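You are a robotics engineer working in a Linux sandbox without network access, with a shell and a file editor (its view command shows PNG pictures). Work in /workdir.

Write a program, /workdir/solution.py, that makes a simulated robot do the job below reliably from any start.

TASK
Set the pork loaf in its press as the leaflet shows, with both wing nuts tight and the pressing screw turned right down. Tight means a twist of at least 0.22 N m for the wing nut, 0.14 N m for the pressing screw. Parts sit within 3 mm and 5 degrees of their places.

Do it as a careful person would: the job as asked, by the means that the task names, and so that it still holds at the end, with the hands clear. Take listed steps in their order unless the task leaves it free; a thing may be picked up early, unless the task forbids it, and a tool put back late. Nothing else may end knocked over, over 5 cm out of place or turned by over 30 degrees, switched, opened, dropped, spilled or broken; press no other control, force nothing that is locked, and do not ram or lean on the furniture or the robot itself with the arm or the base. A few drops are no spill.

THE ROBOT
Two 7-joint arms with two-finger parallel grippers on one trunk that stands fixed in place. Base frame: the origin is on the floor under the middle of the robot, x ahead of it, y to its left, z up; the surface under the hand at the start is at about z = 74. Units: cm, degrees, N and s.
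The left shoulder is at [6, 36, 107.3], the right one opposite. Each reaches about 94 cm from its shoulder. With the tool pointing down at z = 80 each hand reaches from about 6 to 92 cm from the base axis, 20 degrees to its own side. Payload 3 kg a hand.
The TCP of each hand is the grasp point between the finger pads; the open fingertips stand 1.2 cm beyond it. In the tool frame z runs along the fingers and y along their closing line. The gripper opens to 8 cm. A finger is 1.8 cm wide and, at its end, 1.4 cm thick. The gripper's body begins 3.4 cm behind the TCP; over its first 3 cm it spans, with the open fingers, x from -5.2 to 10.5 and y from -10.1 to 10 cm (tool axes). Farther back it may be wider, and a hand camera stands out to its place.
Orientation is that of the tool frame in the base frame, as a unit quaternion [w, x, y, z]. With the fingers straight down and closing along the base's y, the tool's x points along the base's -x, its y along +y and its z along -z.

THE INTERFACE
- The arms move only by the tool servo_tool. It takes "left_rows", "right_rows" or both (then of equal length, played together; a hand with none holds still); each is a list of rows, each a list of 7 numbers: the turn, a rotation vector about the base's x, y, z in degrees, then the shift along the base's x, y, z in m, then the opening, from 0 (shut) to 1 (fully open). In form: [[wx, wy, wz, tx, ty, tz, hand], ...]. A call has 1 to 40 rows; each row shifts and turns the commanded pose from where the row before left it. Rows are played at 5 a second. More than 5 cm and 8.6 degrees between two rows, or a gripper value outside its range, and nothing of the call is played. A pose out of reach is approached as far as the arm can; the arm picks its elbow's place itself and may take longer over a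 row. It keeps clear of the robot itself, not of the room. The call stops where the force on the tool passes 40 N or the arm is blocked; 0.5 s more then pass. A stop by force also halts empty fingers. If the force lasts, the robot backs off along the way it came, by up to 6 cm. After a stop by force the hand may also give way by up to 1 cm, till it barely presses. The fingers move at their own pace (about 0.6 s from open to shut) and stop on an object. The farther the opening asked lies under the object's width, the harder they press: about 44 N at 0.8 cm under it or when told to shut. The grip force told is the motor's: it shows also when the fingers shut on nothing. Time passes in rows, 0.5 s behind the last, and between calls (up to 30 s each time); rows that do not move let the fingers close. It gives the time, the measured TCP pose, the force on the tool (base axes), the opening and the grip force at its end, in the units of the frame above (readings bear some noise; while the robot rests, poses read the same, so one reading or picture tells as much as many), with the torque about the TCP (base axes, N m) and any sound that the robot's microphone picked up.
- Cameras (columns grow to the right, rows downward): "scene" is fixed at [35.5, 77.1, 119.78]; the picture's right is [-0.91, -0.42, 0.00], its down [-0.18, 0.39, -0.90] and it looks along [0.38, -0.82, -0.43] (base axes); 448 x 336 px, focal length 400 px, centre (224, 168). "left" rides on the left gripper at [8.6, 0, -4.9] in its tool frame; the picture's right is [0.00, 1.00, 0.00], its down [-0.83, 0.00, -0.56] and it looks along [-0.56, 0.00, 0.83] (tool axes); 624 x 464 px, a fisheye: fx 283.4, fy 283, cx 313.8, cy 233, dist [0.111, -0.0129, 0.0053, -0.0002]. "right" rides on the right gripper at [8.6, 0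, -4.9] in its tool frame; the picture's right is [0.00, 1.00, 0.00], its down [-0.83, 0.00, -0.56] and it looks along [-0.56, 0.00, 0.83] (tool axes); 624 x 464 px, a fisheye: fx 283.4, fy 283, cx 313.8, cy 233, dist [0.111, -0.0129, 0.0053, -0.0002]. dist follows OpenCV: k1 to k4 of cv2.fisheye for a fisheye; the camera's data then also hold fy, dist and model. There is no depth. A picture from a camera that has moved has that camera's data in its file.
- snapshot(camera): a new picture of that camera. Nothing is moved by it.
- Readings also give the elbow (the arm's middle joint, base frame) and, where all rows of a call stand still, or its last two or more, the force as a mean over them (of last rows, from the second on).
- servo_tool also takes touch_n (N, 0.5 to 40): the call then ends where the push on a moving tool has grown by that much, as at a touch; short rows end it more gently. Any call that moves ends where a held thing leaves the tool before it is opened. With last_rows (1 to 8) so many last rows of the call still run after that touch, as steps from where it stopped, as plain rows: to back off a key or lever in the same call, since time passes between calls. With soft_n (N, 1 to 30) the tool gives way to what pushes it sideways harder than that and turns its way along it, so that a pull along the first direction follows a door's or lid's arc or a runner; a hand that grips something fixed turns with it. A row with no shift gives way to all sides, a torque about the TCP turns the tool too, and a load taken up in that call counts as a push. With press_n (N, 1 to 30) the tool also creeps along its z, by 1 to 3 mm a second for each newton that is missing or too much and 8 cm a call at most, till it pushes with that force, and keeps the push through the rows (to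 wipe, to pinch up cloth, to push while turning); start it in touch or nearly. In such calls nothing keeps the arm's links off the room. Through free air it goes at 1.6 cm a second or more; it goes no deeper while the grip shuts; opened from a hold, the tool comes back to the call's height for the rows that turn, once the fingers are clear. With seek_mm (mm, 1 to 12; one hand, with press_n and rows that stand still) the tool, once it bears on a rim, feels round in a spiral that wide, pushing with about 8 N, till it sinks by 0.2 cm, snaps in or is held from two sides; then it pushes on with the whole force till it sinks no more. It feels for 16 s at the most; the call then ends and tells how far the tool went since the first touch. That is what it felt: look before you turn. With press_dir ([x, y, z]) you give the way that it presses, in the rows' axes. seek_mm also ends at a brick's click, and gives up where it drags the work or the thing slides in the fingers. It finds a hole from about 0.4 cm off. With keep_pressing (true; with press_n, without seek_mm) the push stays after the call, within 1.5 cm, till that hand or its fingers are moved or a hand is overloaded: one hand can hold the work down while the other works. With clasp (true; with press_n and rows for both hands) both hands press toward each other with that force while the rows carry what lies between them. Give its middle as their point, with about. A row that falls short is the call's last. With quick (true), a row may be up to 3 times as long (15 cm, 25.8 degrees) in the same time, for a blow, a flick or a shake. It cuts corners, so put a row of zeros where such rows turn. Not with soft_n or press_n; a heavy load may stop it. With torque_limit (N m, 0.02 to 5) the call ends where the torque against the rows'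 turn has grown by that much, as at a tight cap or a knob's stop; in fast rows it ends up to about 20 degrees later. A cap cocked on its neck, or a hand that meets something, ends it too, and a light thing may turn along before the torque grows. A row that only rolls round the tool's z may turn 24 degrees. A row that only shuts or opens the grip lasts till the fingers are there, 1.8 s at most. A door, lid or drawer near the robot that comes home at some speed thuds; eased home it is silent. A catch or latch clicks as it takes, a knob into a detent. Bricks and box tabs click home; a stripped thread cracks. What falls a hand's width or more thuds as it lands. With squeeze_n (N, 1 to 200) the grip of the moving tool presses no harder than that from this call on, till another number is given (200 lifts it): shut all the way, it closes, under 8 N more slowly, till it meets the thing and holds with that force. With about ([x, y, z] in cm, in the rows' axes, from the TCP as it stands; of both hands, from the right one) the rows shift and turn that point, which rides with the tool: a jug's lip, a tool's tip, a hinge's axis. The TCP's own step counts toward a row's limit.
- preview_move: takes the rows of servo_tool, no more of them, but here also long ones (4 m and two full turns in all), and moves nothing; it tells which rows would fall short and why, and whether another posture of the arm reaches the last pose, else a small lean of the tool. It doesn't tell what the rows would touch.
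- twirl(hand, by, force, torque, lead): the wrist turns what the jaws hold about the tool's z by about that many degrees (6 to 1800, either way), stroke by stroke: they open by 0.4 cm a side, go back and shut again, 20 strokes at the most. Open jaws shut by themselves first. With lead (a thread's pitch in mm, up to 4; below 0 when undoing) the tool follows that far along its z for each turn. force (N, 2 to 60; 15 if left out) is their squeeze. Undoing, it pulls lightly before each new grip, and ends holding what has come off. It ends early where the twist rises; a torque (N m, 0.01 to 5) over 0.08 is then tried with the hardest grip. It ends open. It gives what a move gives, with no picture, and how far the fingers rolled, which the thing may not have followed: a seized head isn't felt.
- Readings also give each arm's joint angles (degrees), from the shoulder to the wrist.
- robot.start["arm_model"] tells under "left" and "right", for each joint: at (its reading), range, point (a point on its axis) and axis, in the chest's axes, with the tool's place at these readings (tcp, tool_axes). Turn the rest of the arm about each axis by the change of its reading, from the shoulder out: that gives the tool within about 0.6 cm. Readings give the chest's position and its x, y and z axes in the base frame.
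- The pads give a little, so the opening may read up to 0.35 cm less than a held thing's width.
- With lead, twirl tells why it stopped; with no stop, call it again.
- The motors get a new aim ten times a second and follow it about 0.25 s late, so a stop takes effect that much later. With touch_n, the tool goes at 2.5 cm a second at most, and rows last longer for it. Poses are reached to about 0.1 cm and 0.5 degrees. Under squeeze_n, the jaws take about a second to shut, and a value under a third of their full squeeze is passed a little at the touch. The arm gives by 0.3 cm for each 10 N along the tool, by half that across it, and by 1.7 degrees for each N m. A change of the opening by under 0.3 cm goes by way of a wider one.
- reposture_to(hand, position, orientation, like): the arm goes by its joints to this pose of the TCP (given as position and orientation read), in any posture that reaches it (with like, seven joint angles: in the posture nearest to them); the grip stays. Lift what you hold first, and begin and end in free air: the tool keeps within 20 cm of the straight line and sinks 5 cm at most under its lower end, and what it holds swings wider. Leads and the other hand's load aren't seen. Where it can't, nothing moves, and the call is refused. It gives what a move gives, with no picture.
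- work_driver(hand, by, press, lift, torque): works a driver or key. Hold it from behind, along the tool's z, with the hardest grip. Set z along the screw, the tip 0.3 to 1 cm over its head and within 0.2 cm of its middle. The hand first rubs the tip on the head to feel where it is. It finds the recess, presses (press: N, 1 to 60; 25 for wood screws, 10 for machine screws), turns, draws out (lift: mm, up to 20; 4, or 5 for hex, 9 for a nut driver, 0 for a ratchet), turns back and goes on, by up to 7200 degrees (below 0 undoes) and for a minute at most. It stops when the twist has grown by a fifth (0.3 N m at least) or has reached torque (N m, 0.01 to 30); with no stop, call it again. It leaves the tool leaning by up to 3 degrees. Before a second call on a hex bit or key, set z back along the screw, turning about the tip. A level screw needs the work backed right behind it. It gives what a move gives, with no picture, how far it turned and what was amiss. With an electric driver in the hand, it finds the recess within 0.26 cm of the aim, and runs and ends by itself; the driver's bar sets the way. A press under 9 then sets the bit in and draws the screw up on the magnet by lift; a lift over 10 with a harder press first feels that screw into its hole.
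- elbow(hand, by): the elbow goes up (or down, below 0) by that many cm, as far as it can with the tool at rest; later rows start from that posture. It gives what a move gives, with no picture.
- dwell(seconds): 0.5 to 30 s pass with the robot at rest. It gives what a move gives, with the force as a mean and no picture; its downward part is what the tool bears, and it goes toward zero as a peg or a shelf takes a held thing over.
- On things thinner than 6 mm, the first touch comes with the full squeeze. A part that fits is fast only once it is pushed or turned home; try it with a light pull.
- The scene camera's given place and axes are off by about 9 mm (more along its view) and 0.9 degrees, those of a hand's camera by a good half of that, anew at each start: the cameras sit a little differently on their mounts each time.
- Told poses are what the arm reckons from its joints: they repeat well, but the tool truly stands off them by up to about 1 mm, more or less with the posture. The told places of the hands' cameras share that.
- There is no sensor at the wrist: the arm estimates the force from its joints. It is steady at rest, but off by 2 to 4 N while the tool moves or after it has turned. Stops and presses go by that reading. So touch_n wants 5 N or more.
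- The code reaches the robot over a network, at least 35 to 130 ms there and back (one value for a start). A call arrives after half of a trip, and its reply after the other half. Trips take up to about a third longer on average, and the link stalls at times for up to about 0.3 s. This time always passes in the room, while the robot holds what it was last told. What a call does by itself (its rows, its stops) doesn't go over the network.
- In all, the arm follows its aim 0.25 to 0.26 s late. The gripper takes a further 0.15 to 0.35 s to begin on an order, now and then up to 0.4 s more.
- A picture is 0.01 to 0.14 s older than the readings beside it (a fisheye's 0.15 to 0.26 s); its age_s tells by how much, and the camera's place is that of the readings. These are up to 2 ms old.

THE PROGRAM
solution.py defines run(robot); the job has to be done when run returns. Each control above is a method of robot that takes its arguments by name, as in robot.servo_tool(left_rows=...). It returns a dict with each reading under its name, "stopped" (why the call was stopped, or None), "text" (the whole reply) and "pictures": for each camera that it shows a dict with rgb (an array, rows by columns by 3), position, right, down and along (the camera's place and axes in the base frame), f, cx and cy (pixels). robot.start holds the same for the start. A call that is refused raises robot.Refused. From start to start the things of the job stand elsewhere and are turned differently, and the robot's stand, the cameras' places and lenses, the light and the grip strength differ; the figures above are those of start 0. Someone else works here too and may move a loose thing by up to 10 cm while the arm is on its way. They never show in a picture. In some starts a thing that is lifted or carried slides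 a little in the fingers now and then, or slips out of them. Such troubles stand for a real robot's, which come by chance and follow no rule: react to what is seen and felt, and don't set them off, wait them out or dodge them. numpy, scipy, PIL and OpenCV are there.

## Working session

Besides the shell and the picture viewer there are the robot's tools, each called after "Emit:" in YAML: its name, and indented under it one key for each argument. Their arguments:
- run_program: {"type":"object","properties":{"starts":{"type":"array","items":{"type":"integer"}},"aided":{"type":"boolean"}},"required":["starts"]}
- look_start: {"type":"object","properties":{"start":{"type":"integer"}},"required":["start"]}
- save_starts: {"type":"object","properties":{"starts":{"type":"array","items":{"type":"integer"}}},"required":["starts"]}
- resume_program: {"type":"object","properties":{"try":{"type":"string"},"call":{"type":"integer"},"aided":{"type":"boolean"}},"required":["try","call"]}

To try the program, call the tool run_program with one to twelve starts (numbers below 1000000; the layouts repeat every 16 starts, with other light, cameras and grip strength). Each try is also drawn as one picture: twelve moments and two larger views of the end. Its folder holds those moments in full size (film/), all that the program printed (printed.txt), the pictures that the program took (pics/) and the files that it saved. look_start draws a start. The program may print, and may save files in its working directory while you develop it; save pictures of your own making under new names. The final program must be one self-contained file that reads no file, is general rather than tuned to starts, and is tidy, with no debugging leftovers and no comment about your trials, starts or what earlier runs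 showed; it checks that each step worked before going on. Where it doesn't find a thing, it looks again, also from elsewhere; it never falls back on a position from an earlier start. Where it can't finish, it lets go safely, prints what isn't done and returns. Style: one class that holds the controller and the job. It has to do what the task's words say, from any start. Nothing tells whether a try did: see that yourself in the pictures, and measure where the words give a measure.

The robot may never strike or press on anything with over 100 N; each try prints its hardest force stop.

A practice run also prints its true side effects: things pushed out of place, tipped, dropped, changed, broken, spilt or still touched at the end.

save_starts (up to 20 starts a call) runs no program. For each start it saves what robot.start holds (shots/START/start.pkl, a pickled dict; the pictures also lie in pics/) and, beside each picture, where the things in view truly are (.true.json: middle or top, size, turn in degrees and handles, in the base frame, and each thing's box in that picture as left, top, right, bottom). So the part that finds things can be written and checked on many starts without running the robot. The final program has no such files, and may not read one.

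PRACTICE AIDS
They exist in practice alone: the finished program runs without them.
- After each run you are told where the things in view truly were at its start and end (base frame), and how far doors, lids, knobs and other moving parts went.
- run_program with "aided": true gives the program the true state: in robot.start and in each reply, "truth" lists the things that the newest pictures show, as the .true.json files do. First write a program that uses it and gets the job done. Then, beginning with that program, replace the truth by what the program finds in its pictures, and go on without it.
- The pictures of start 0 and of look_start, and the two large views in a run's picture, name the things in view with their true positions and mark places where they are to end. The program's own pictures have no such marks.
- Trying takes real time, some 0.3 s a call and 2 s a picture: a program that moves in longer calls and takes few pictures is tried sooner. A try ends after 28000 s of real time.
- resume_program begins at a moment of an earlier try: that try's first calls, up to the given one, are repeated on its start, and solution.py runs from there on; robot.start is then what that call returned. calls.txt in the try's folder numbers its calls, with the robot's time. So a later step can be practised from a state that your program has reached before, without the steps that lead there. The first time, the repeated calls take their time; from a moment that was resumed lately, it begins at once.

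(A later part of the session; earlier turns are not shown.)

View /workdir/v/s0.png

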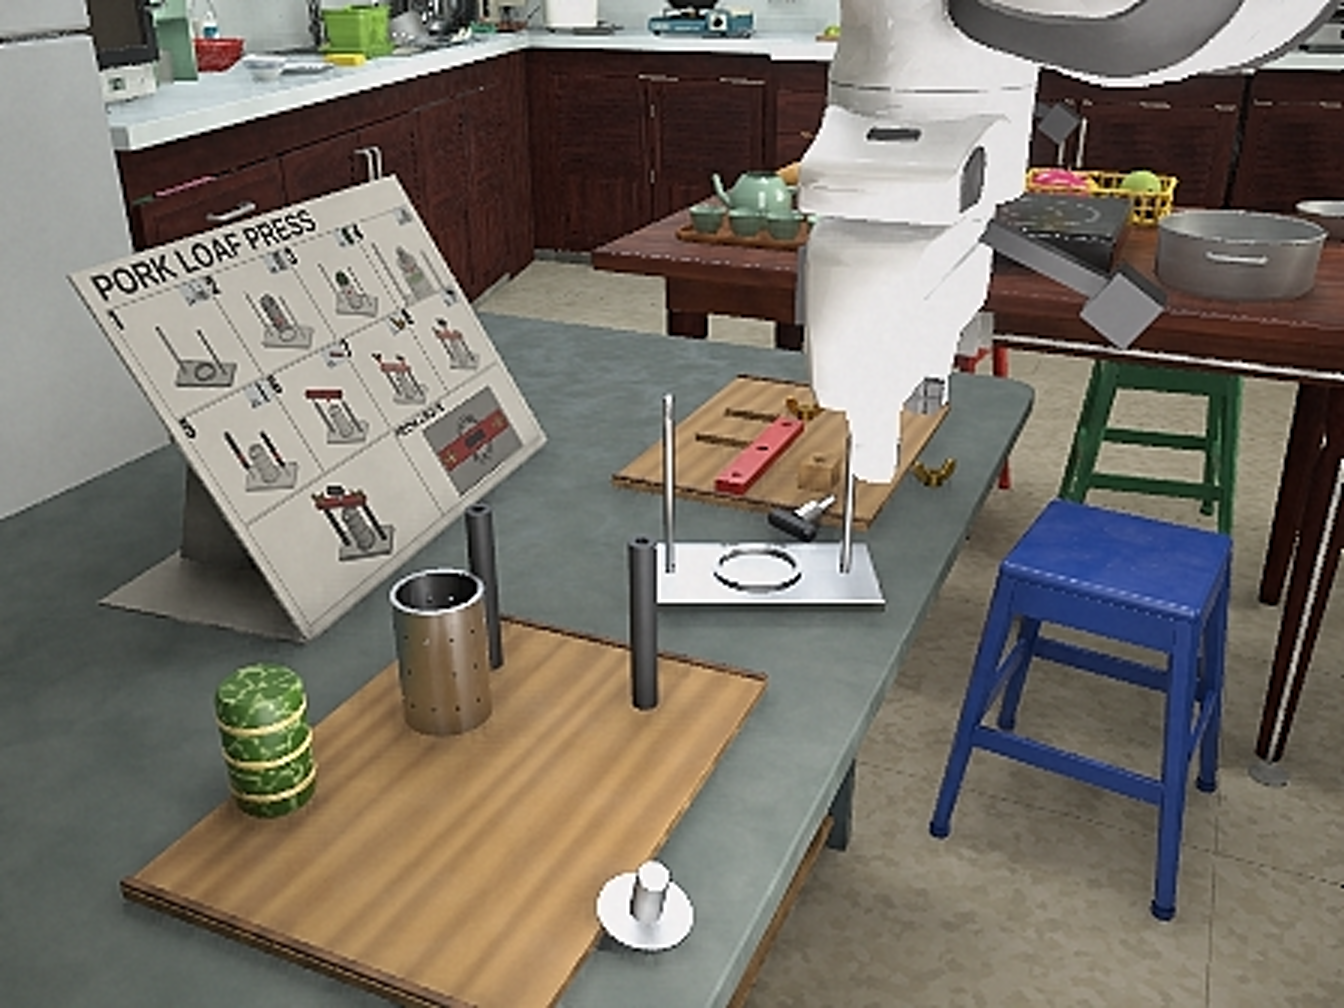

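View /workdir/v/s0l.png

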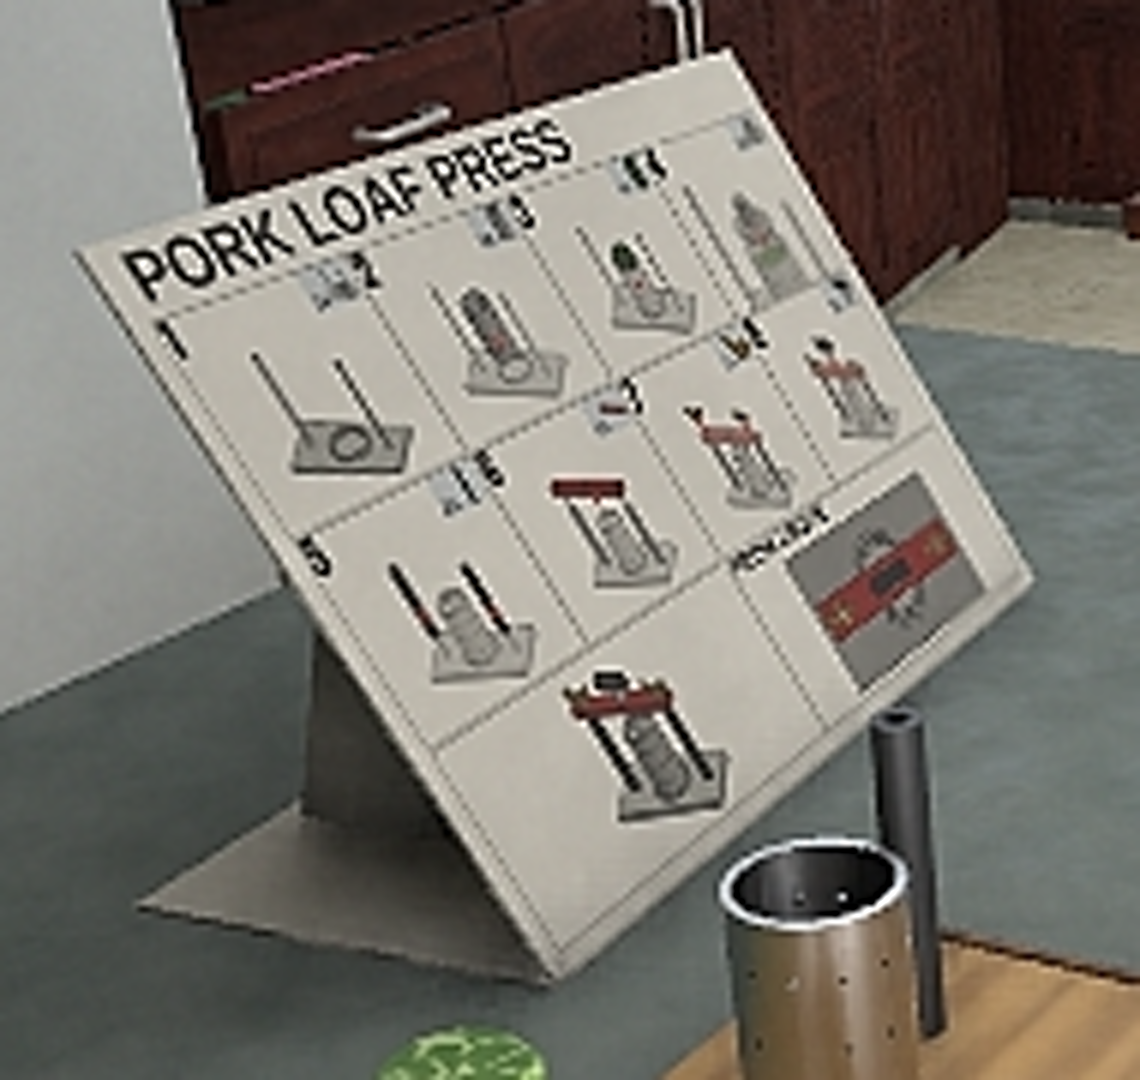

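```bash
cd /workdir && python3 -c "
import pickle,cv2,numpy as np
for g in range(4):
    rows=[]
    for s in range(4*g,4*g+4):
        d=pickle.load(open(f'shots/{s}/start.pkl','rb'))
        ims=[d['pictures'][c]['rgb'][...,::-1] for c in ['scene','right','left']]
        ims[0]=cv2.resize(ims[0],(619,464))
        rows.append(np.hstack(ims))
    cv2.imwrite(f'v/g{g}.png',np.vstack(rows))
"
```

```text
(no output)
```

View /workdir/v/g0.png

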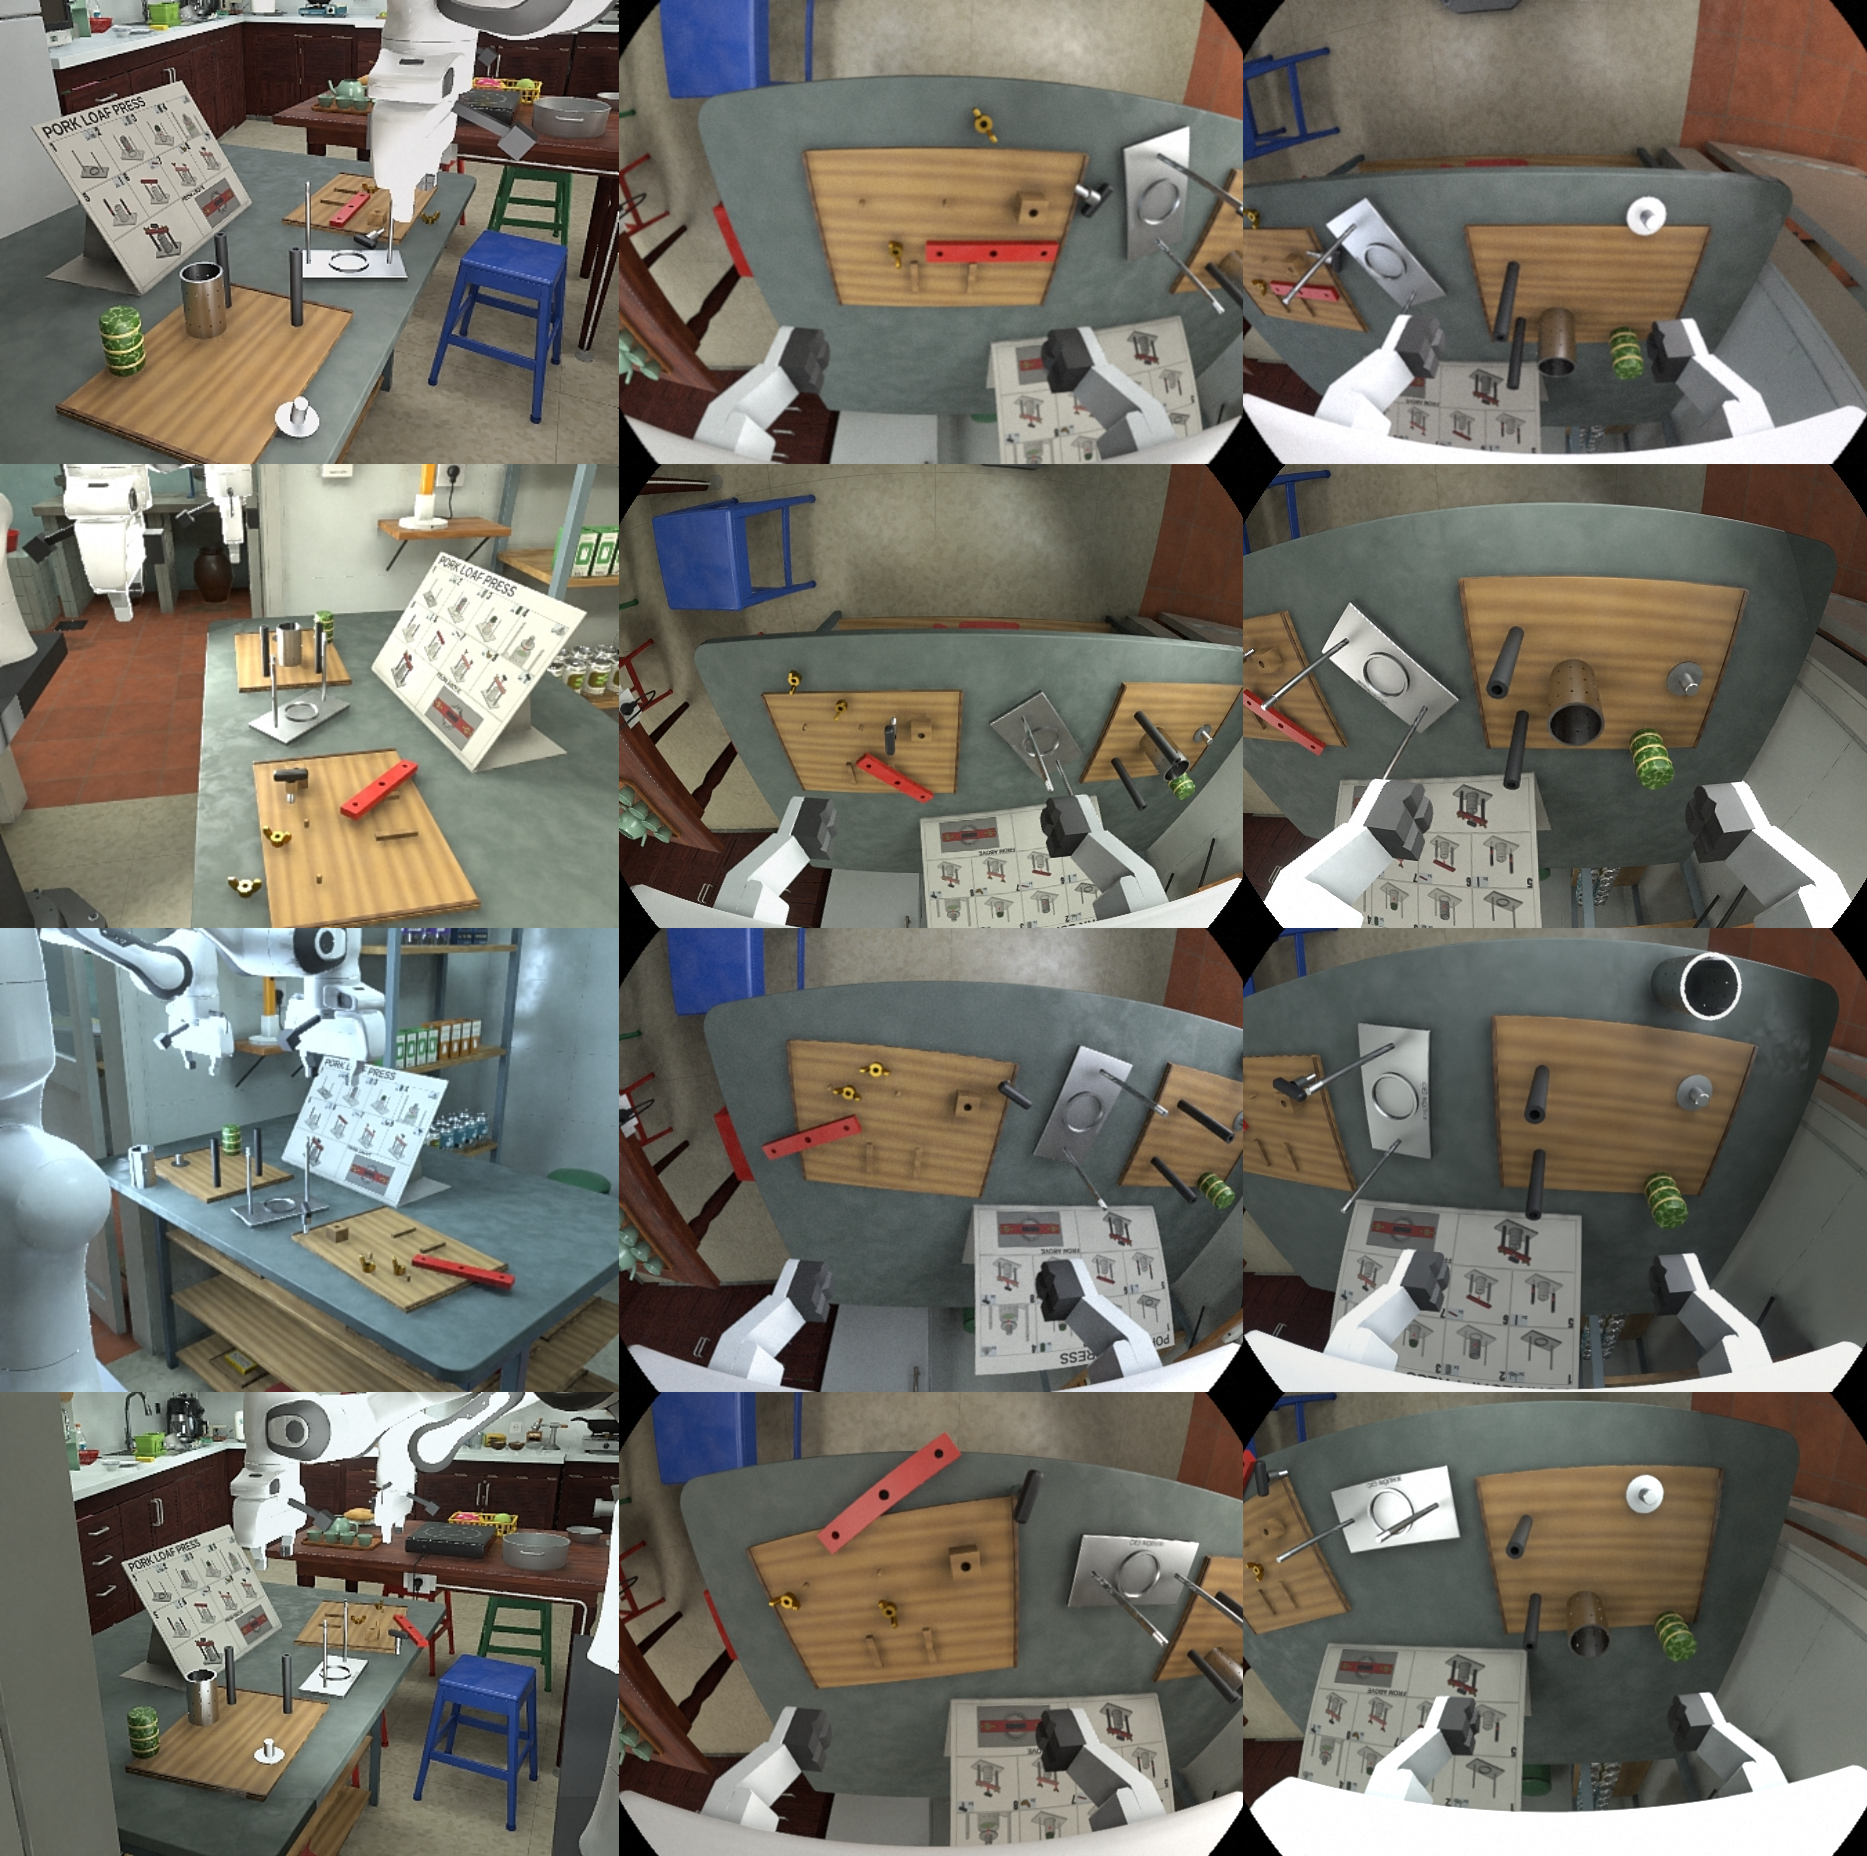

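View /workdir/v/g1.png

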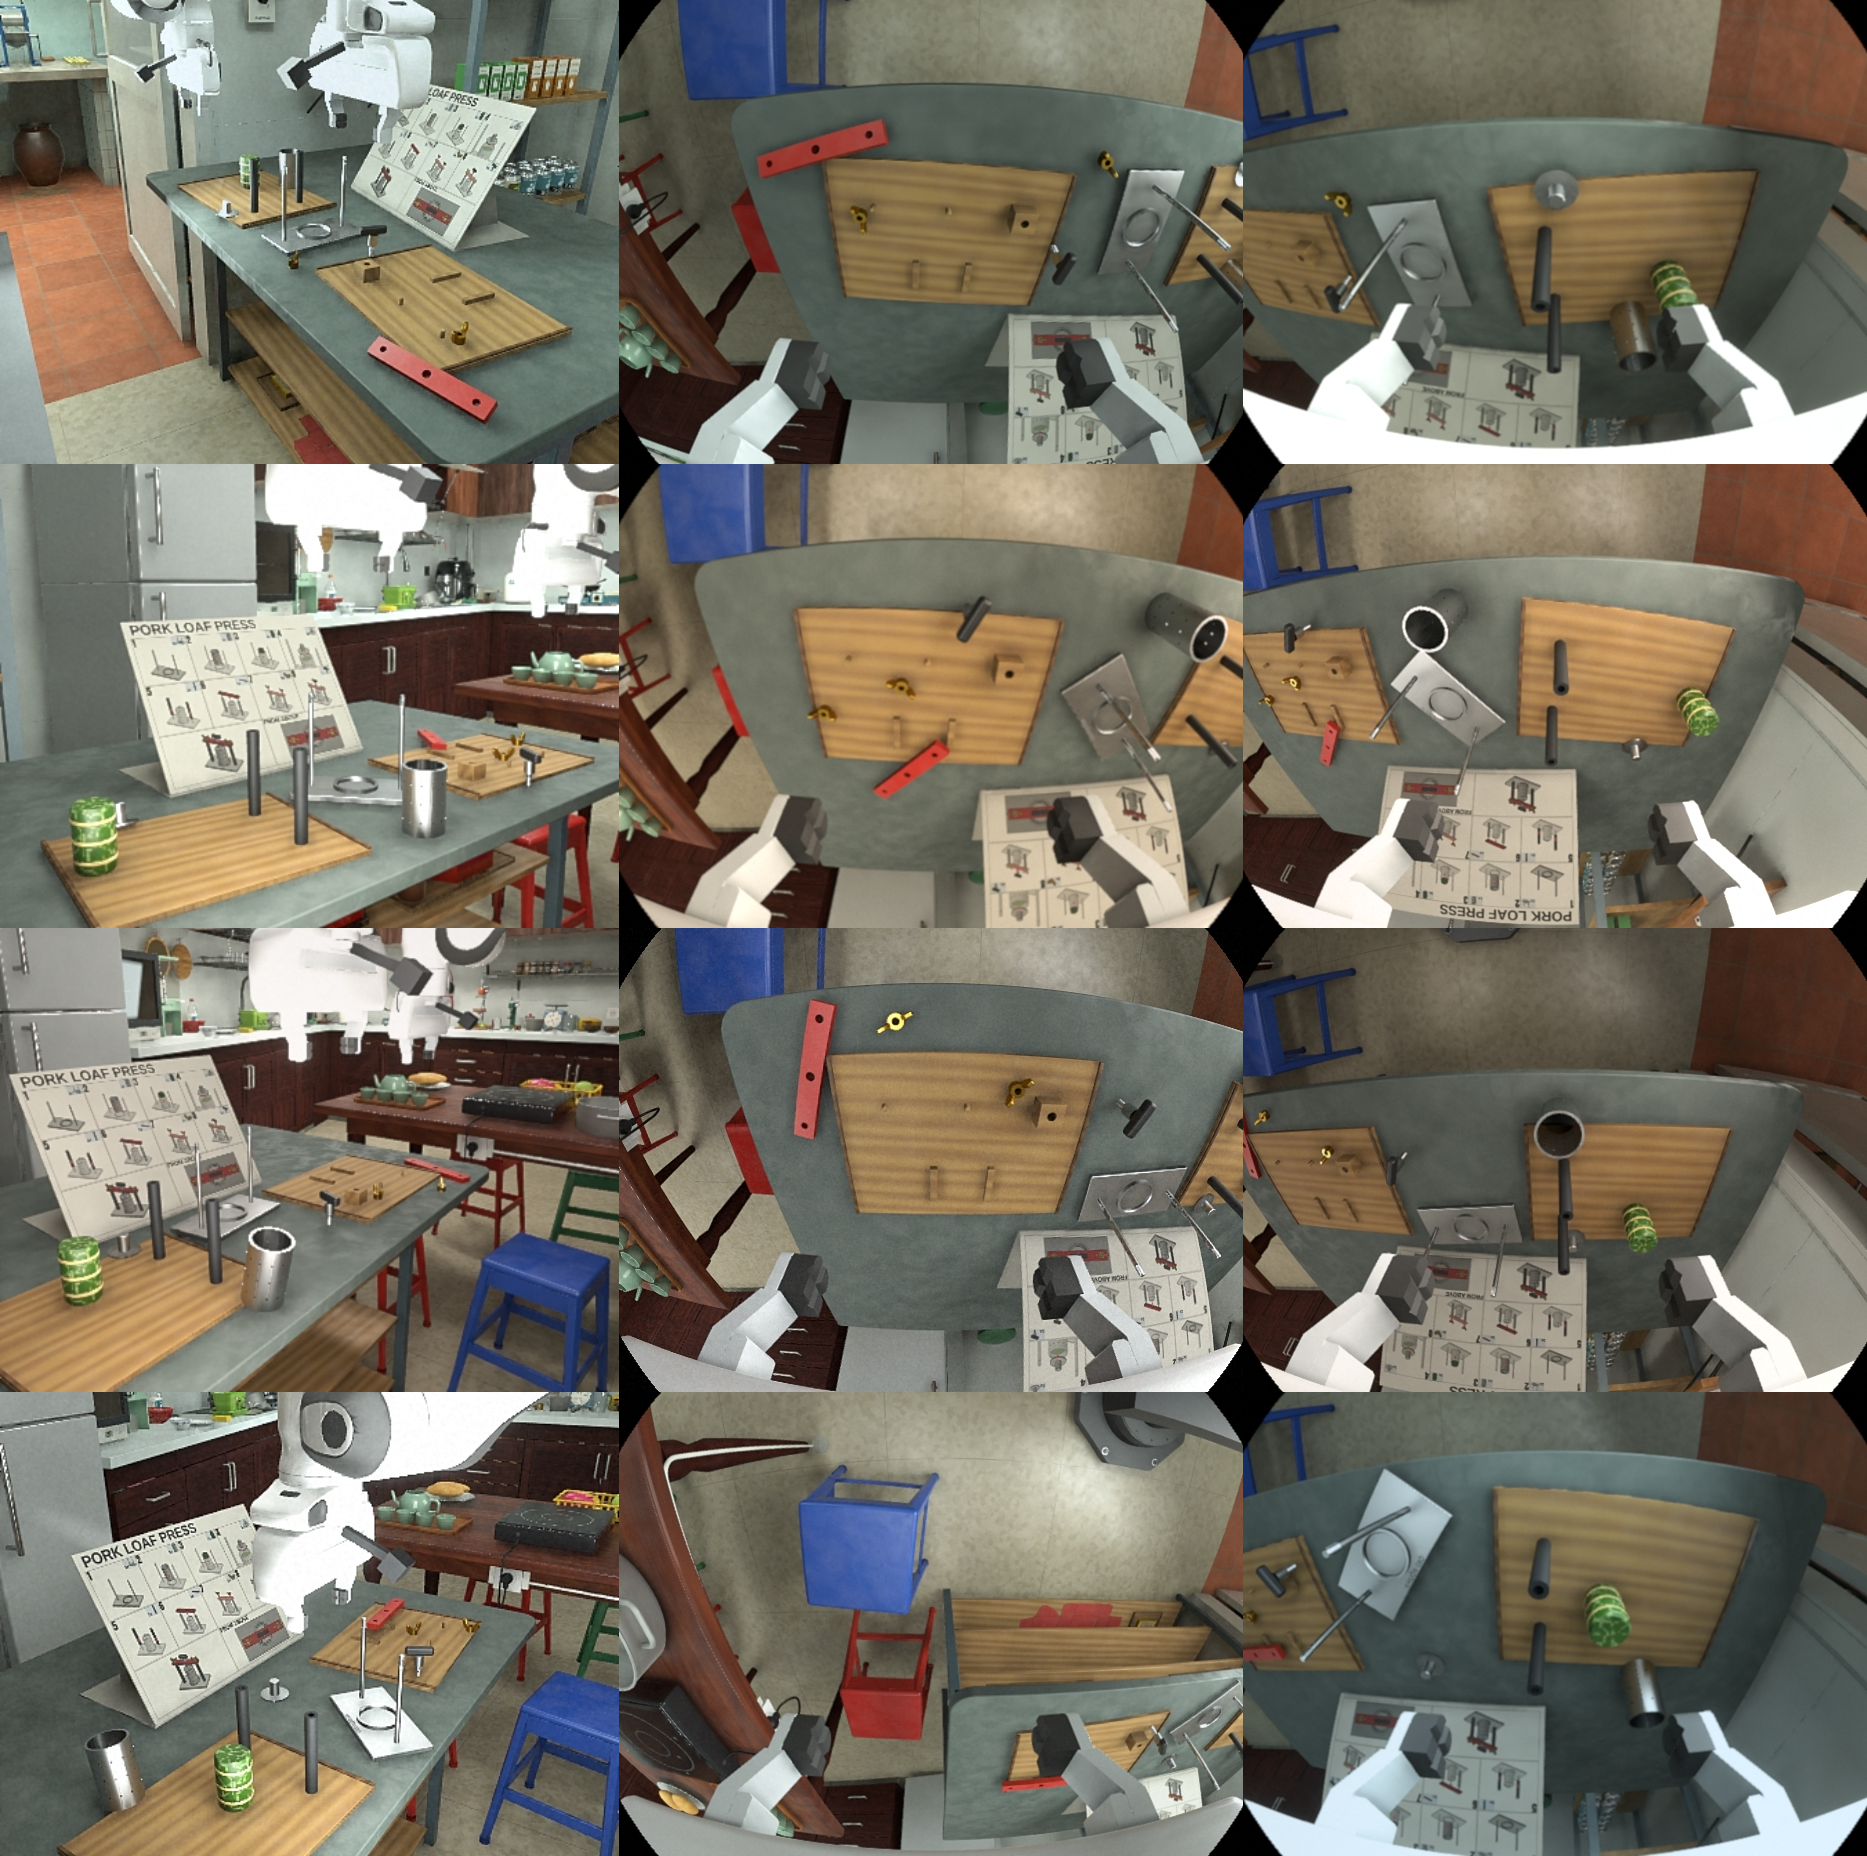

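View /workdir/v/g2.png

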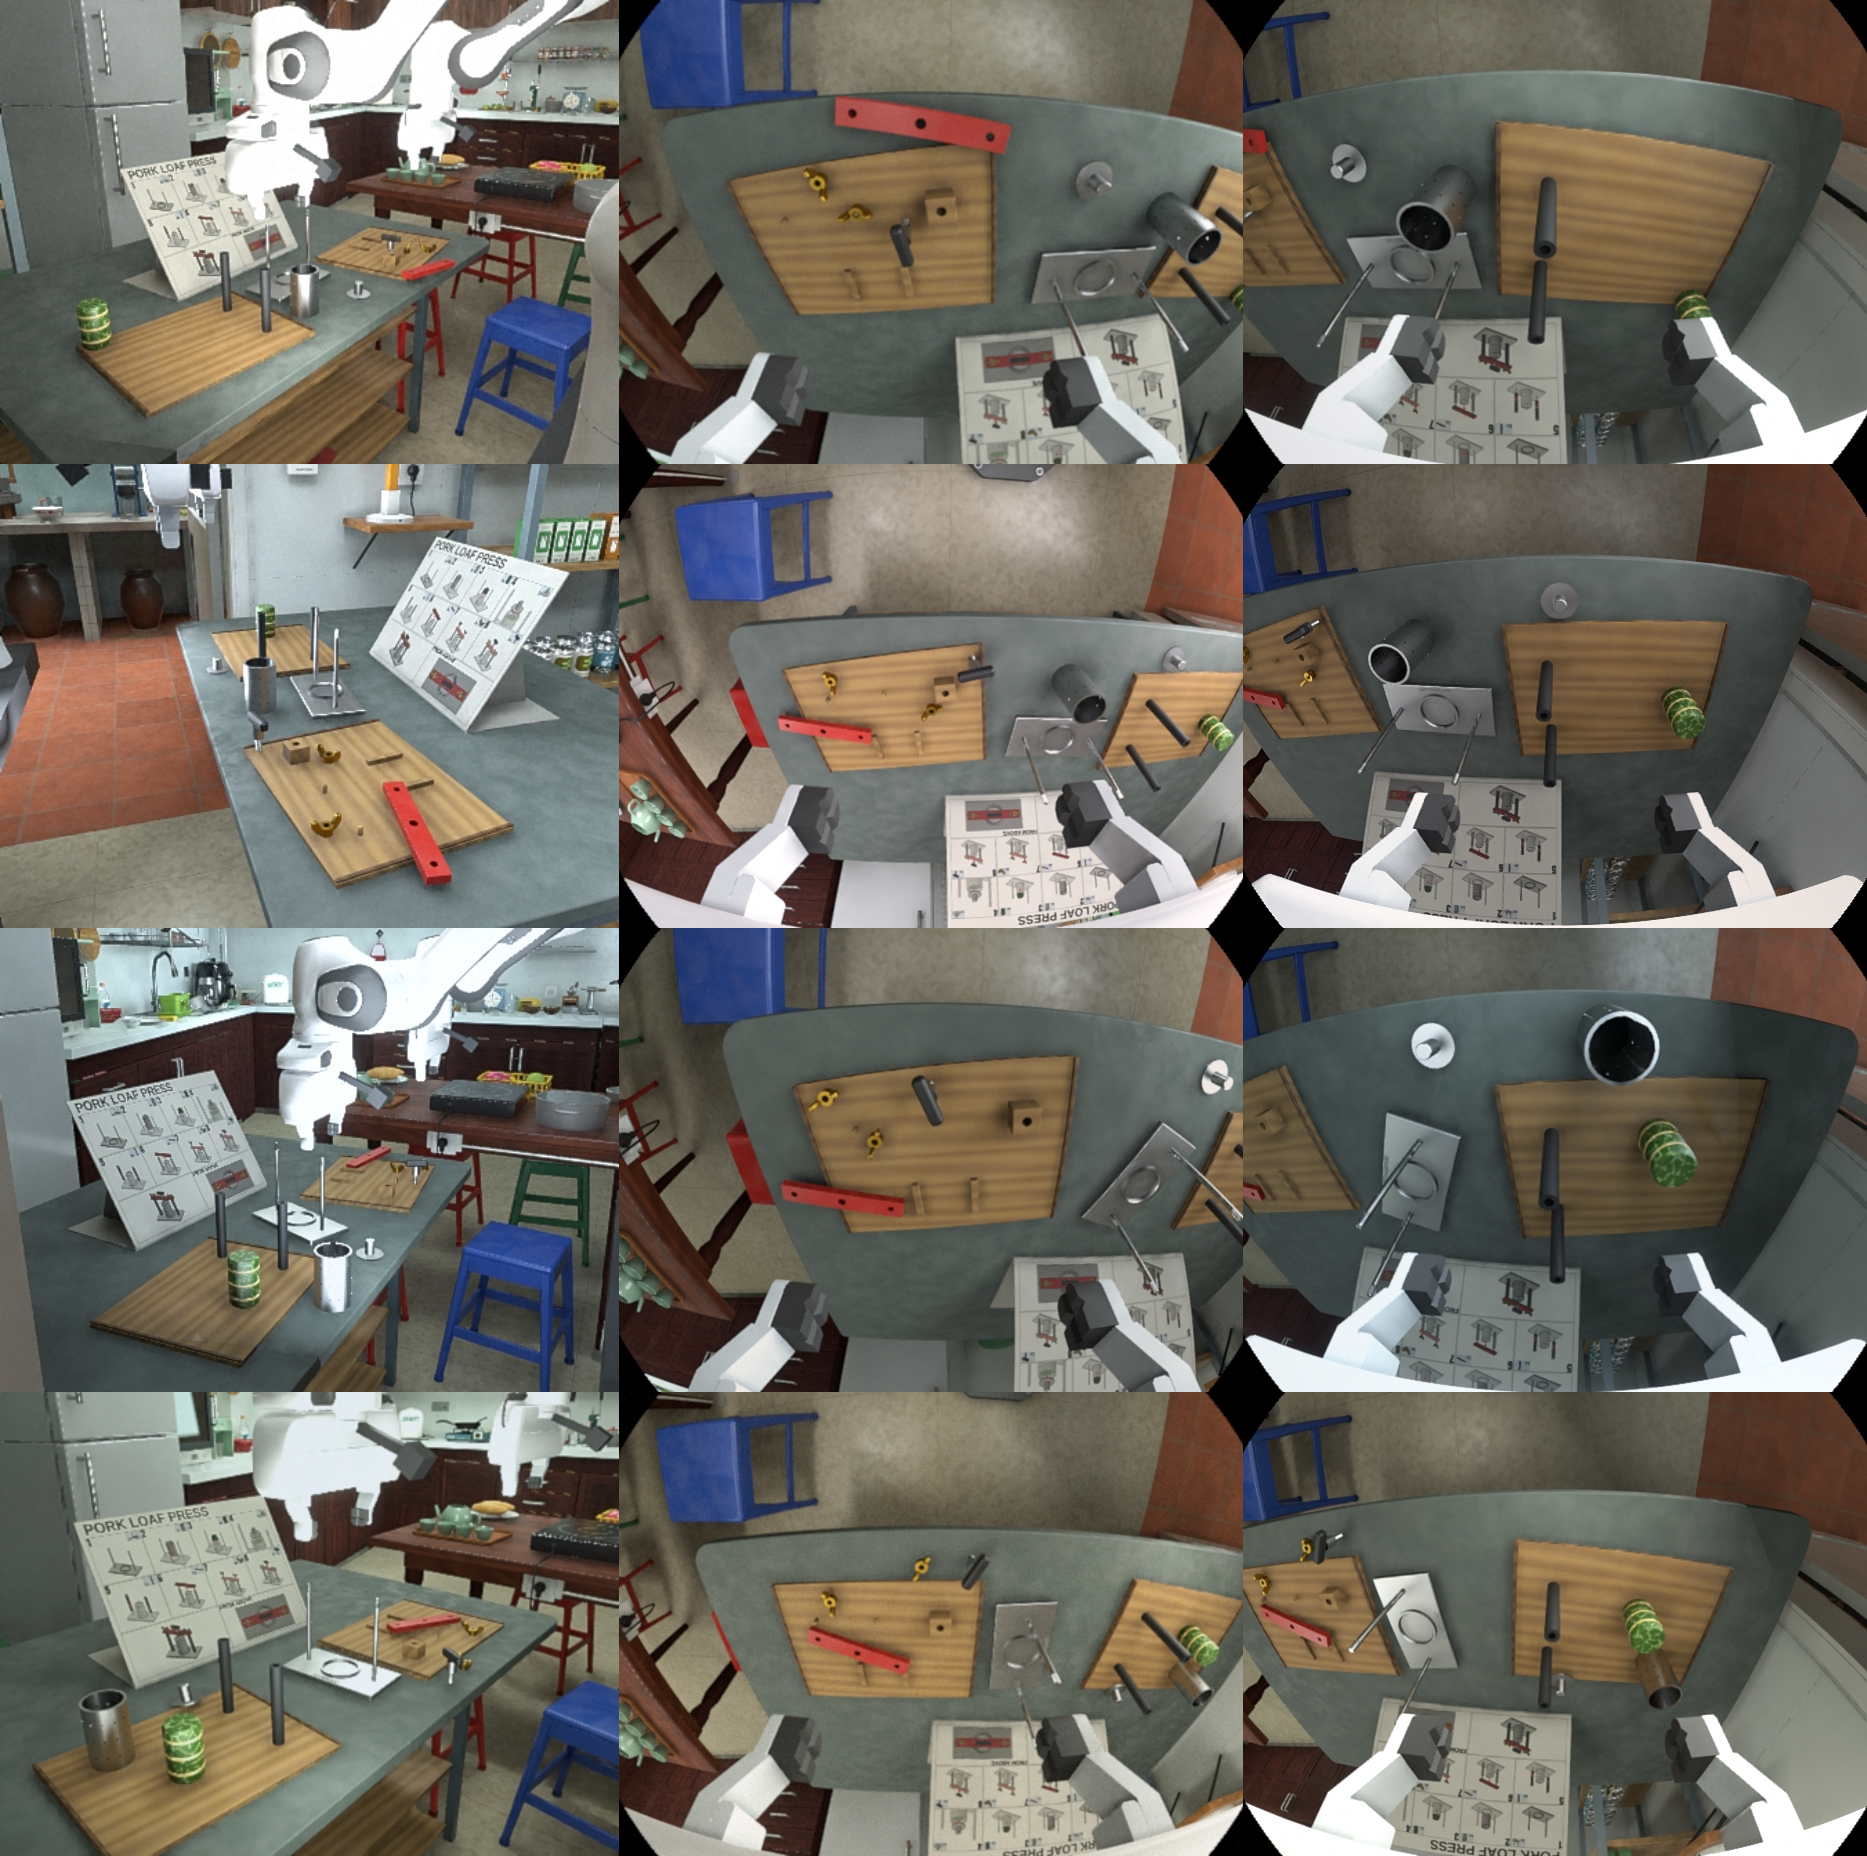

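View /workdir/v/g3.png

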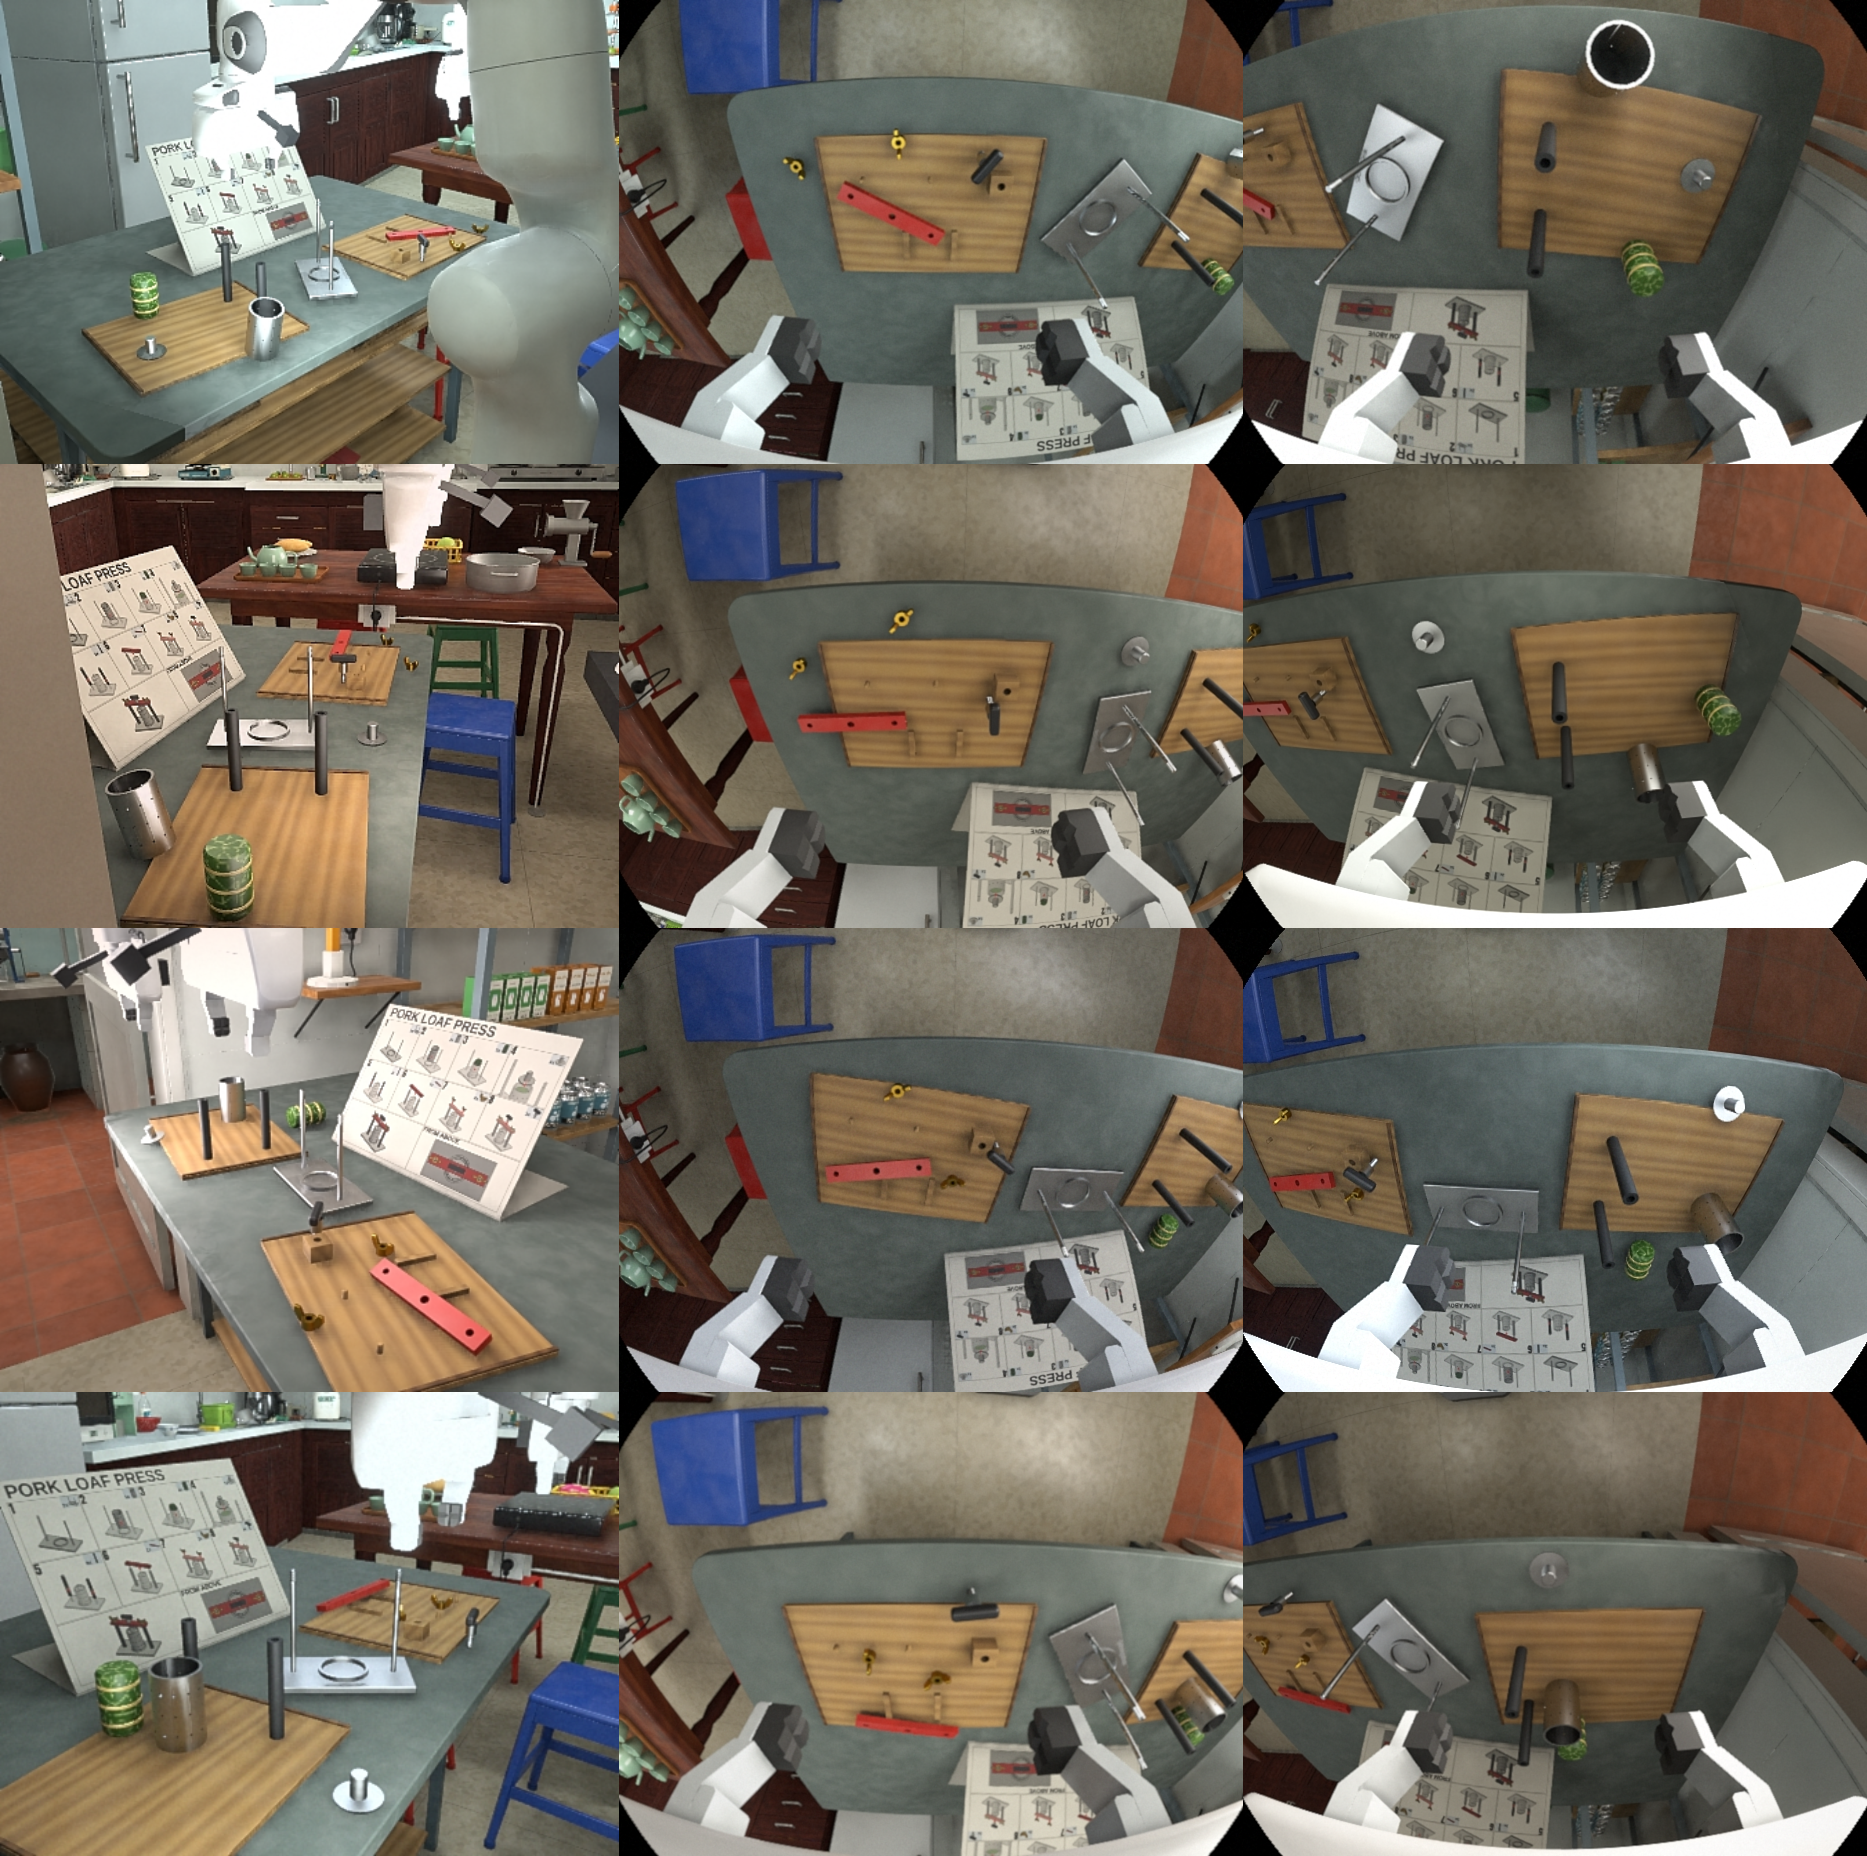

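```bash
cd /workdir && mkdir -p dev && cat > dev/base.py <<'EOF'
import numpy as np, pickle, time
from scipy.spatial.transform import Rotation as Rot
def Rq(q): return Rot.from_quat([q[1],q[2],q[3],q[0]]).as_matrix()
def rz(a): return Rot.from_euler('z',a,degrees=True).as_matrix()
def ry(a): return Rot.from_euler('y',a,degrees=True).as_matrix()
def rx(a): return Rot.from_euler('x',a,degrees=True).as_matrix()
DOWN=np.diag([-1.,1,-1])
class B:
    def __init__(s,robot):
        s.r=robot; s.last=robot.start; s.g={h:min(1,robot.start[h+'_gripper_width']/8) for h in('left','right')}; s.shots=[]
    def pose(s,h): return np.array(s.last[h+'_position']),Rq(s.last[h+'_orientation'])
    def rows(s,h,p,R=None,g=None,step=4.5,ang=8):
        p0,R0=s.pose(h)
        if R is None: R=R0
        if g is not None: s.g[h]=g
        w=Rot.from_matrix(R@R0.T).as_rotvec(degrees=True); d=np.array(p)-p0
        n=max(1,int(np.ceil(max(np.linalg.norm(d)/step,np.linalg.norm(w)/ang))))
        return [list(w/n)+list(d/n/100)+[s.g[h]]]*n
    def go(s,h,p,R=None,g=None,step=4.5,ang=8,hold=0,**k):
        rows=s.rows(h,p,R,g,step,ang)+[[0]*6+[s.g[h]]]*hold
        for i in range(0,len(rows),40):
            t=time.time()
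            s.last=s.r.servo_tool(**{h+'_rows':rows[i:i+40]},**k)
            print('go',h,np.round(p,2),'->',s.last[h+'_position'],s.last[h+'_orientation'],'F',s.last[h+'_wrist_force'],'w',s.last[h+'_gripper_width'],s.last['stopped'],'t',s.last['t'],'real %.1f'%(time.time()-t),list(s.last.get('pictures',{})))
            if s.last['stopped']: break
        return s.last
    def snap(s,c,tag=''):
        t=time.time()
        r=s.r.snapshot(camera=c)
        s.shots.append(dict(tag=tag,cam=c,pic=r['pictures'][c],truth=r.get('truth'),read={k:v for k,v in s.last.items() if k not in('pictures','truth')}))
        print('snap',c,tag,'real %.1f'%(time.time()-t))
        return r
    def save(s): pickle.dump(s.shots,open('shots.pkl','wb'))
    def look(s,h,target,dist,az,el,tag=''):
        # camera looks at target from azimuth az (heading of view), el degrees below horizontal
        R=rz(az)@ry(el-56)@DOWN
        al=R@np.array([-.56,0,.83]); c=np.array(target)-dist*al
        s.go(h,c-R@np.array([8.6,0,-4.9]),R,hold=2)
        return s.snap(h,tag)
EOF
cat dev/base.py - > solution.py <<'EOF'
def run(robot):
    b=B(robot)
    print(robot.start.get('truth'))
    r=b.go('right',[58,-32.5,108],DOWN)
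    print(r['text']); print(r.keys())
    b.go('left',[45,35,108],DOWN)
    r=b.look('right',[97,0,86],30,0,35,'leaf')
    print(r['text']); print(r.keys())
    b.look('right',[100,10,91],19,0,30,'leaf1')
    b.look('right',[100,-9,91],19,0,30,'leaf2')
    b.look('right',[95,-9,83],20,0,45,'leaf3')
    b.look('right',[95,10,83],20,0,45,'leaf4')
    b.go('right',[70,-2,100],DOWN)
    b.look('right',[63.9,-1.7,78],26,0,80,'foot')
    b.look('right',[63.9,-1.7,80],24,0,45,'foot2')
    b.go('right',[60,-25,100],DOWN)
    b.look('right',[63.4,-13.4,75],14,90,60,'screw')
    b.go('right',[60,-25,95],rz(45)@DOWN)
    b.look('right',[55.7,-27.3,75],13,0,56,'nut')
    b.look('right',[55.7,-27.3,75],13,-54,45,'nut2')
    b.look('right',[72,-24.6,76],16,0,70,'bar')
    b.go('right',[58,-32.5,108],DOWN)
    b.look('left',[56,35.2,76],14,0,50,'plunger')
    b.go('left',[56,35,100],DOWN)
    b.look('left',[75.9,24,82],19,0,80,'mould')
    b.look('left',[64.4,18,86],14,0,80,'spacer')
    b.go('left',[56,35,100],DOWN)
    b.look('left',[80.3,35.6,79],16,0,50,'loaf')
    b.save()
EOF
```

```text
(no output)
```

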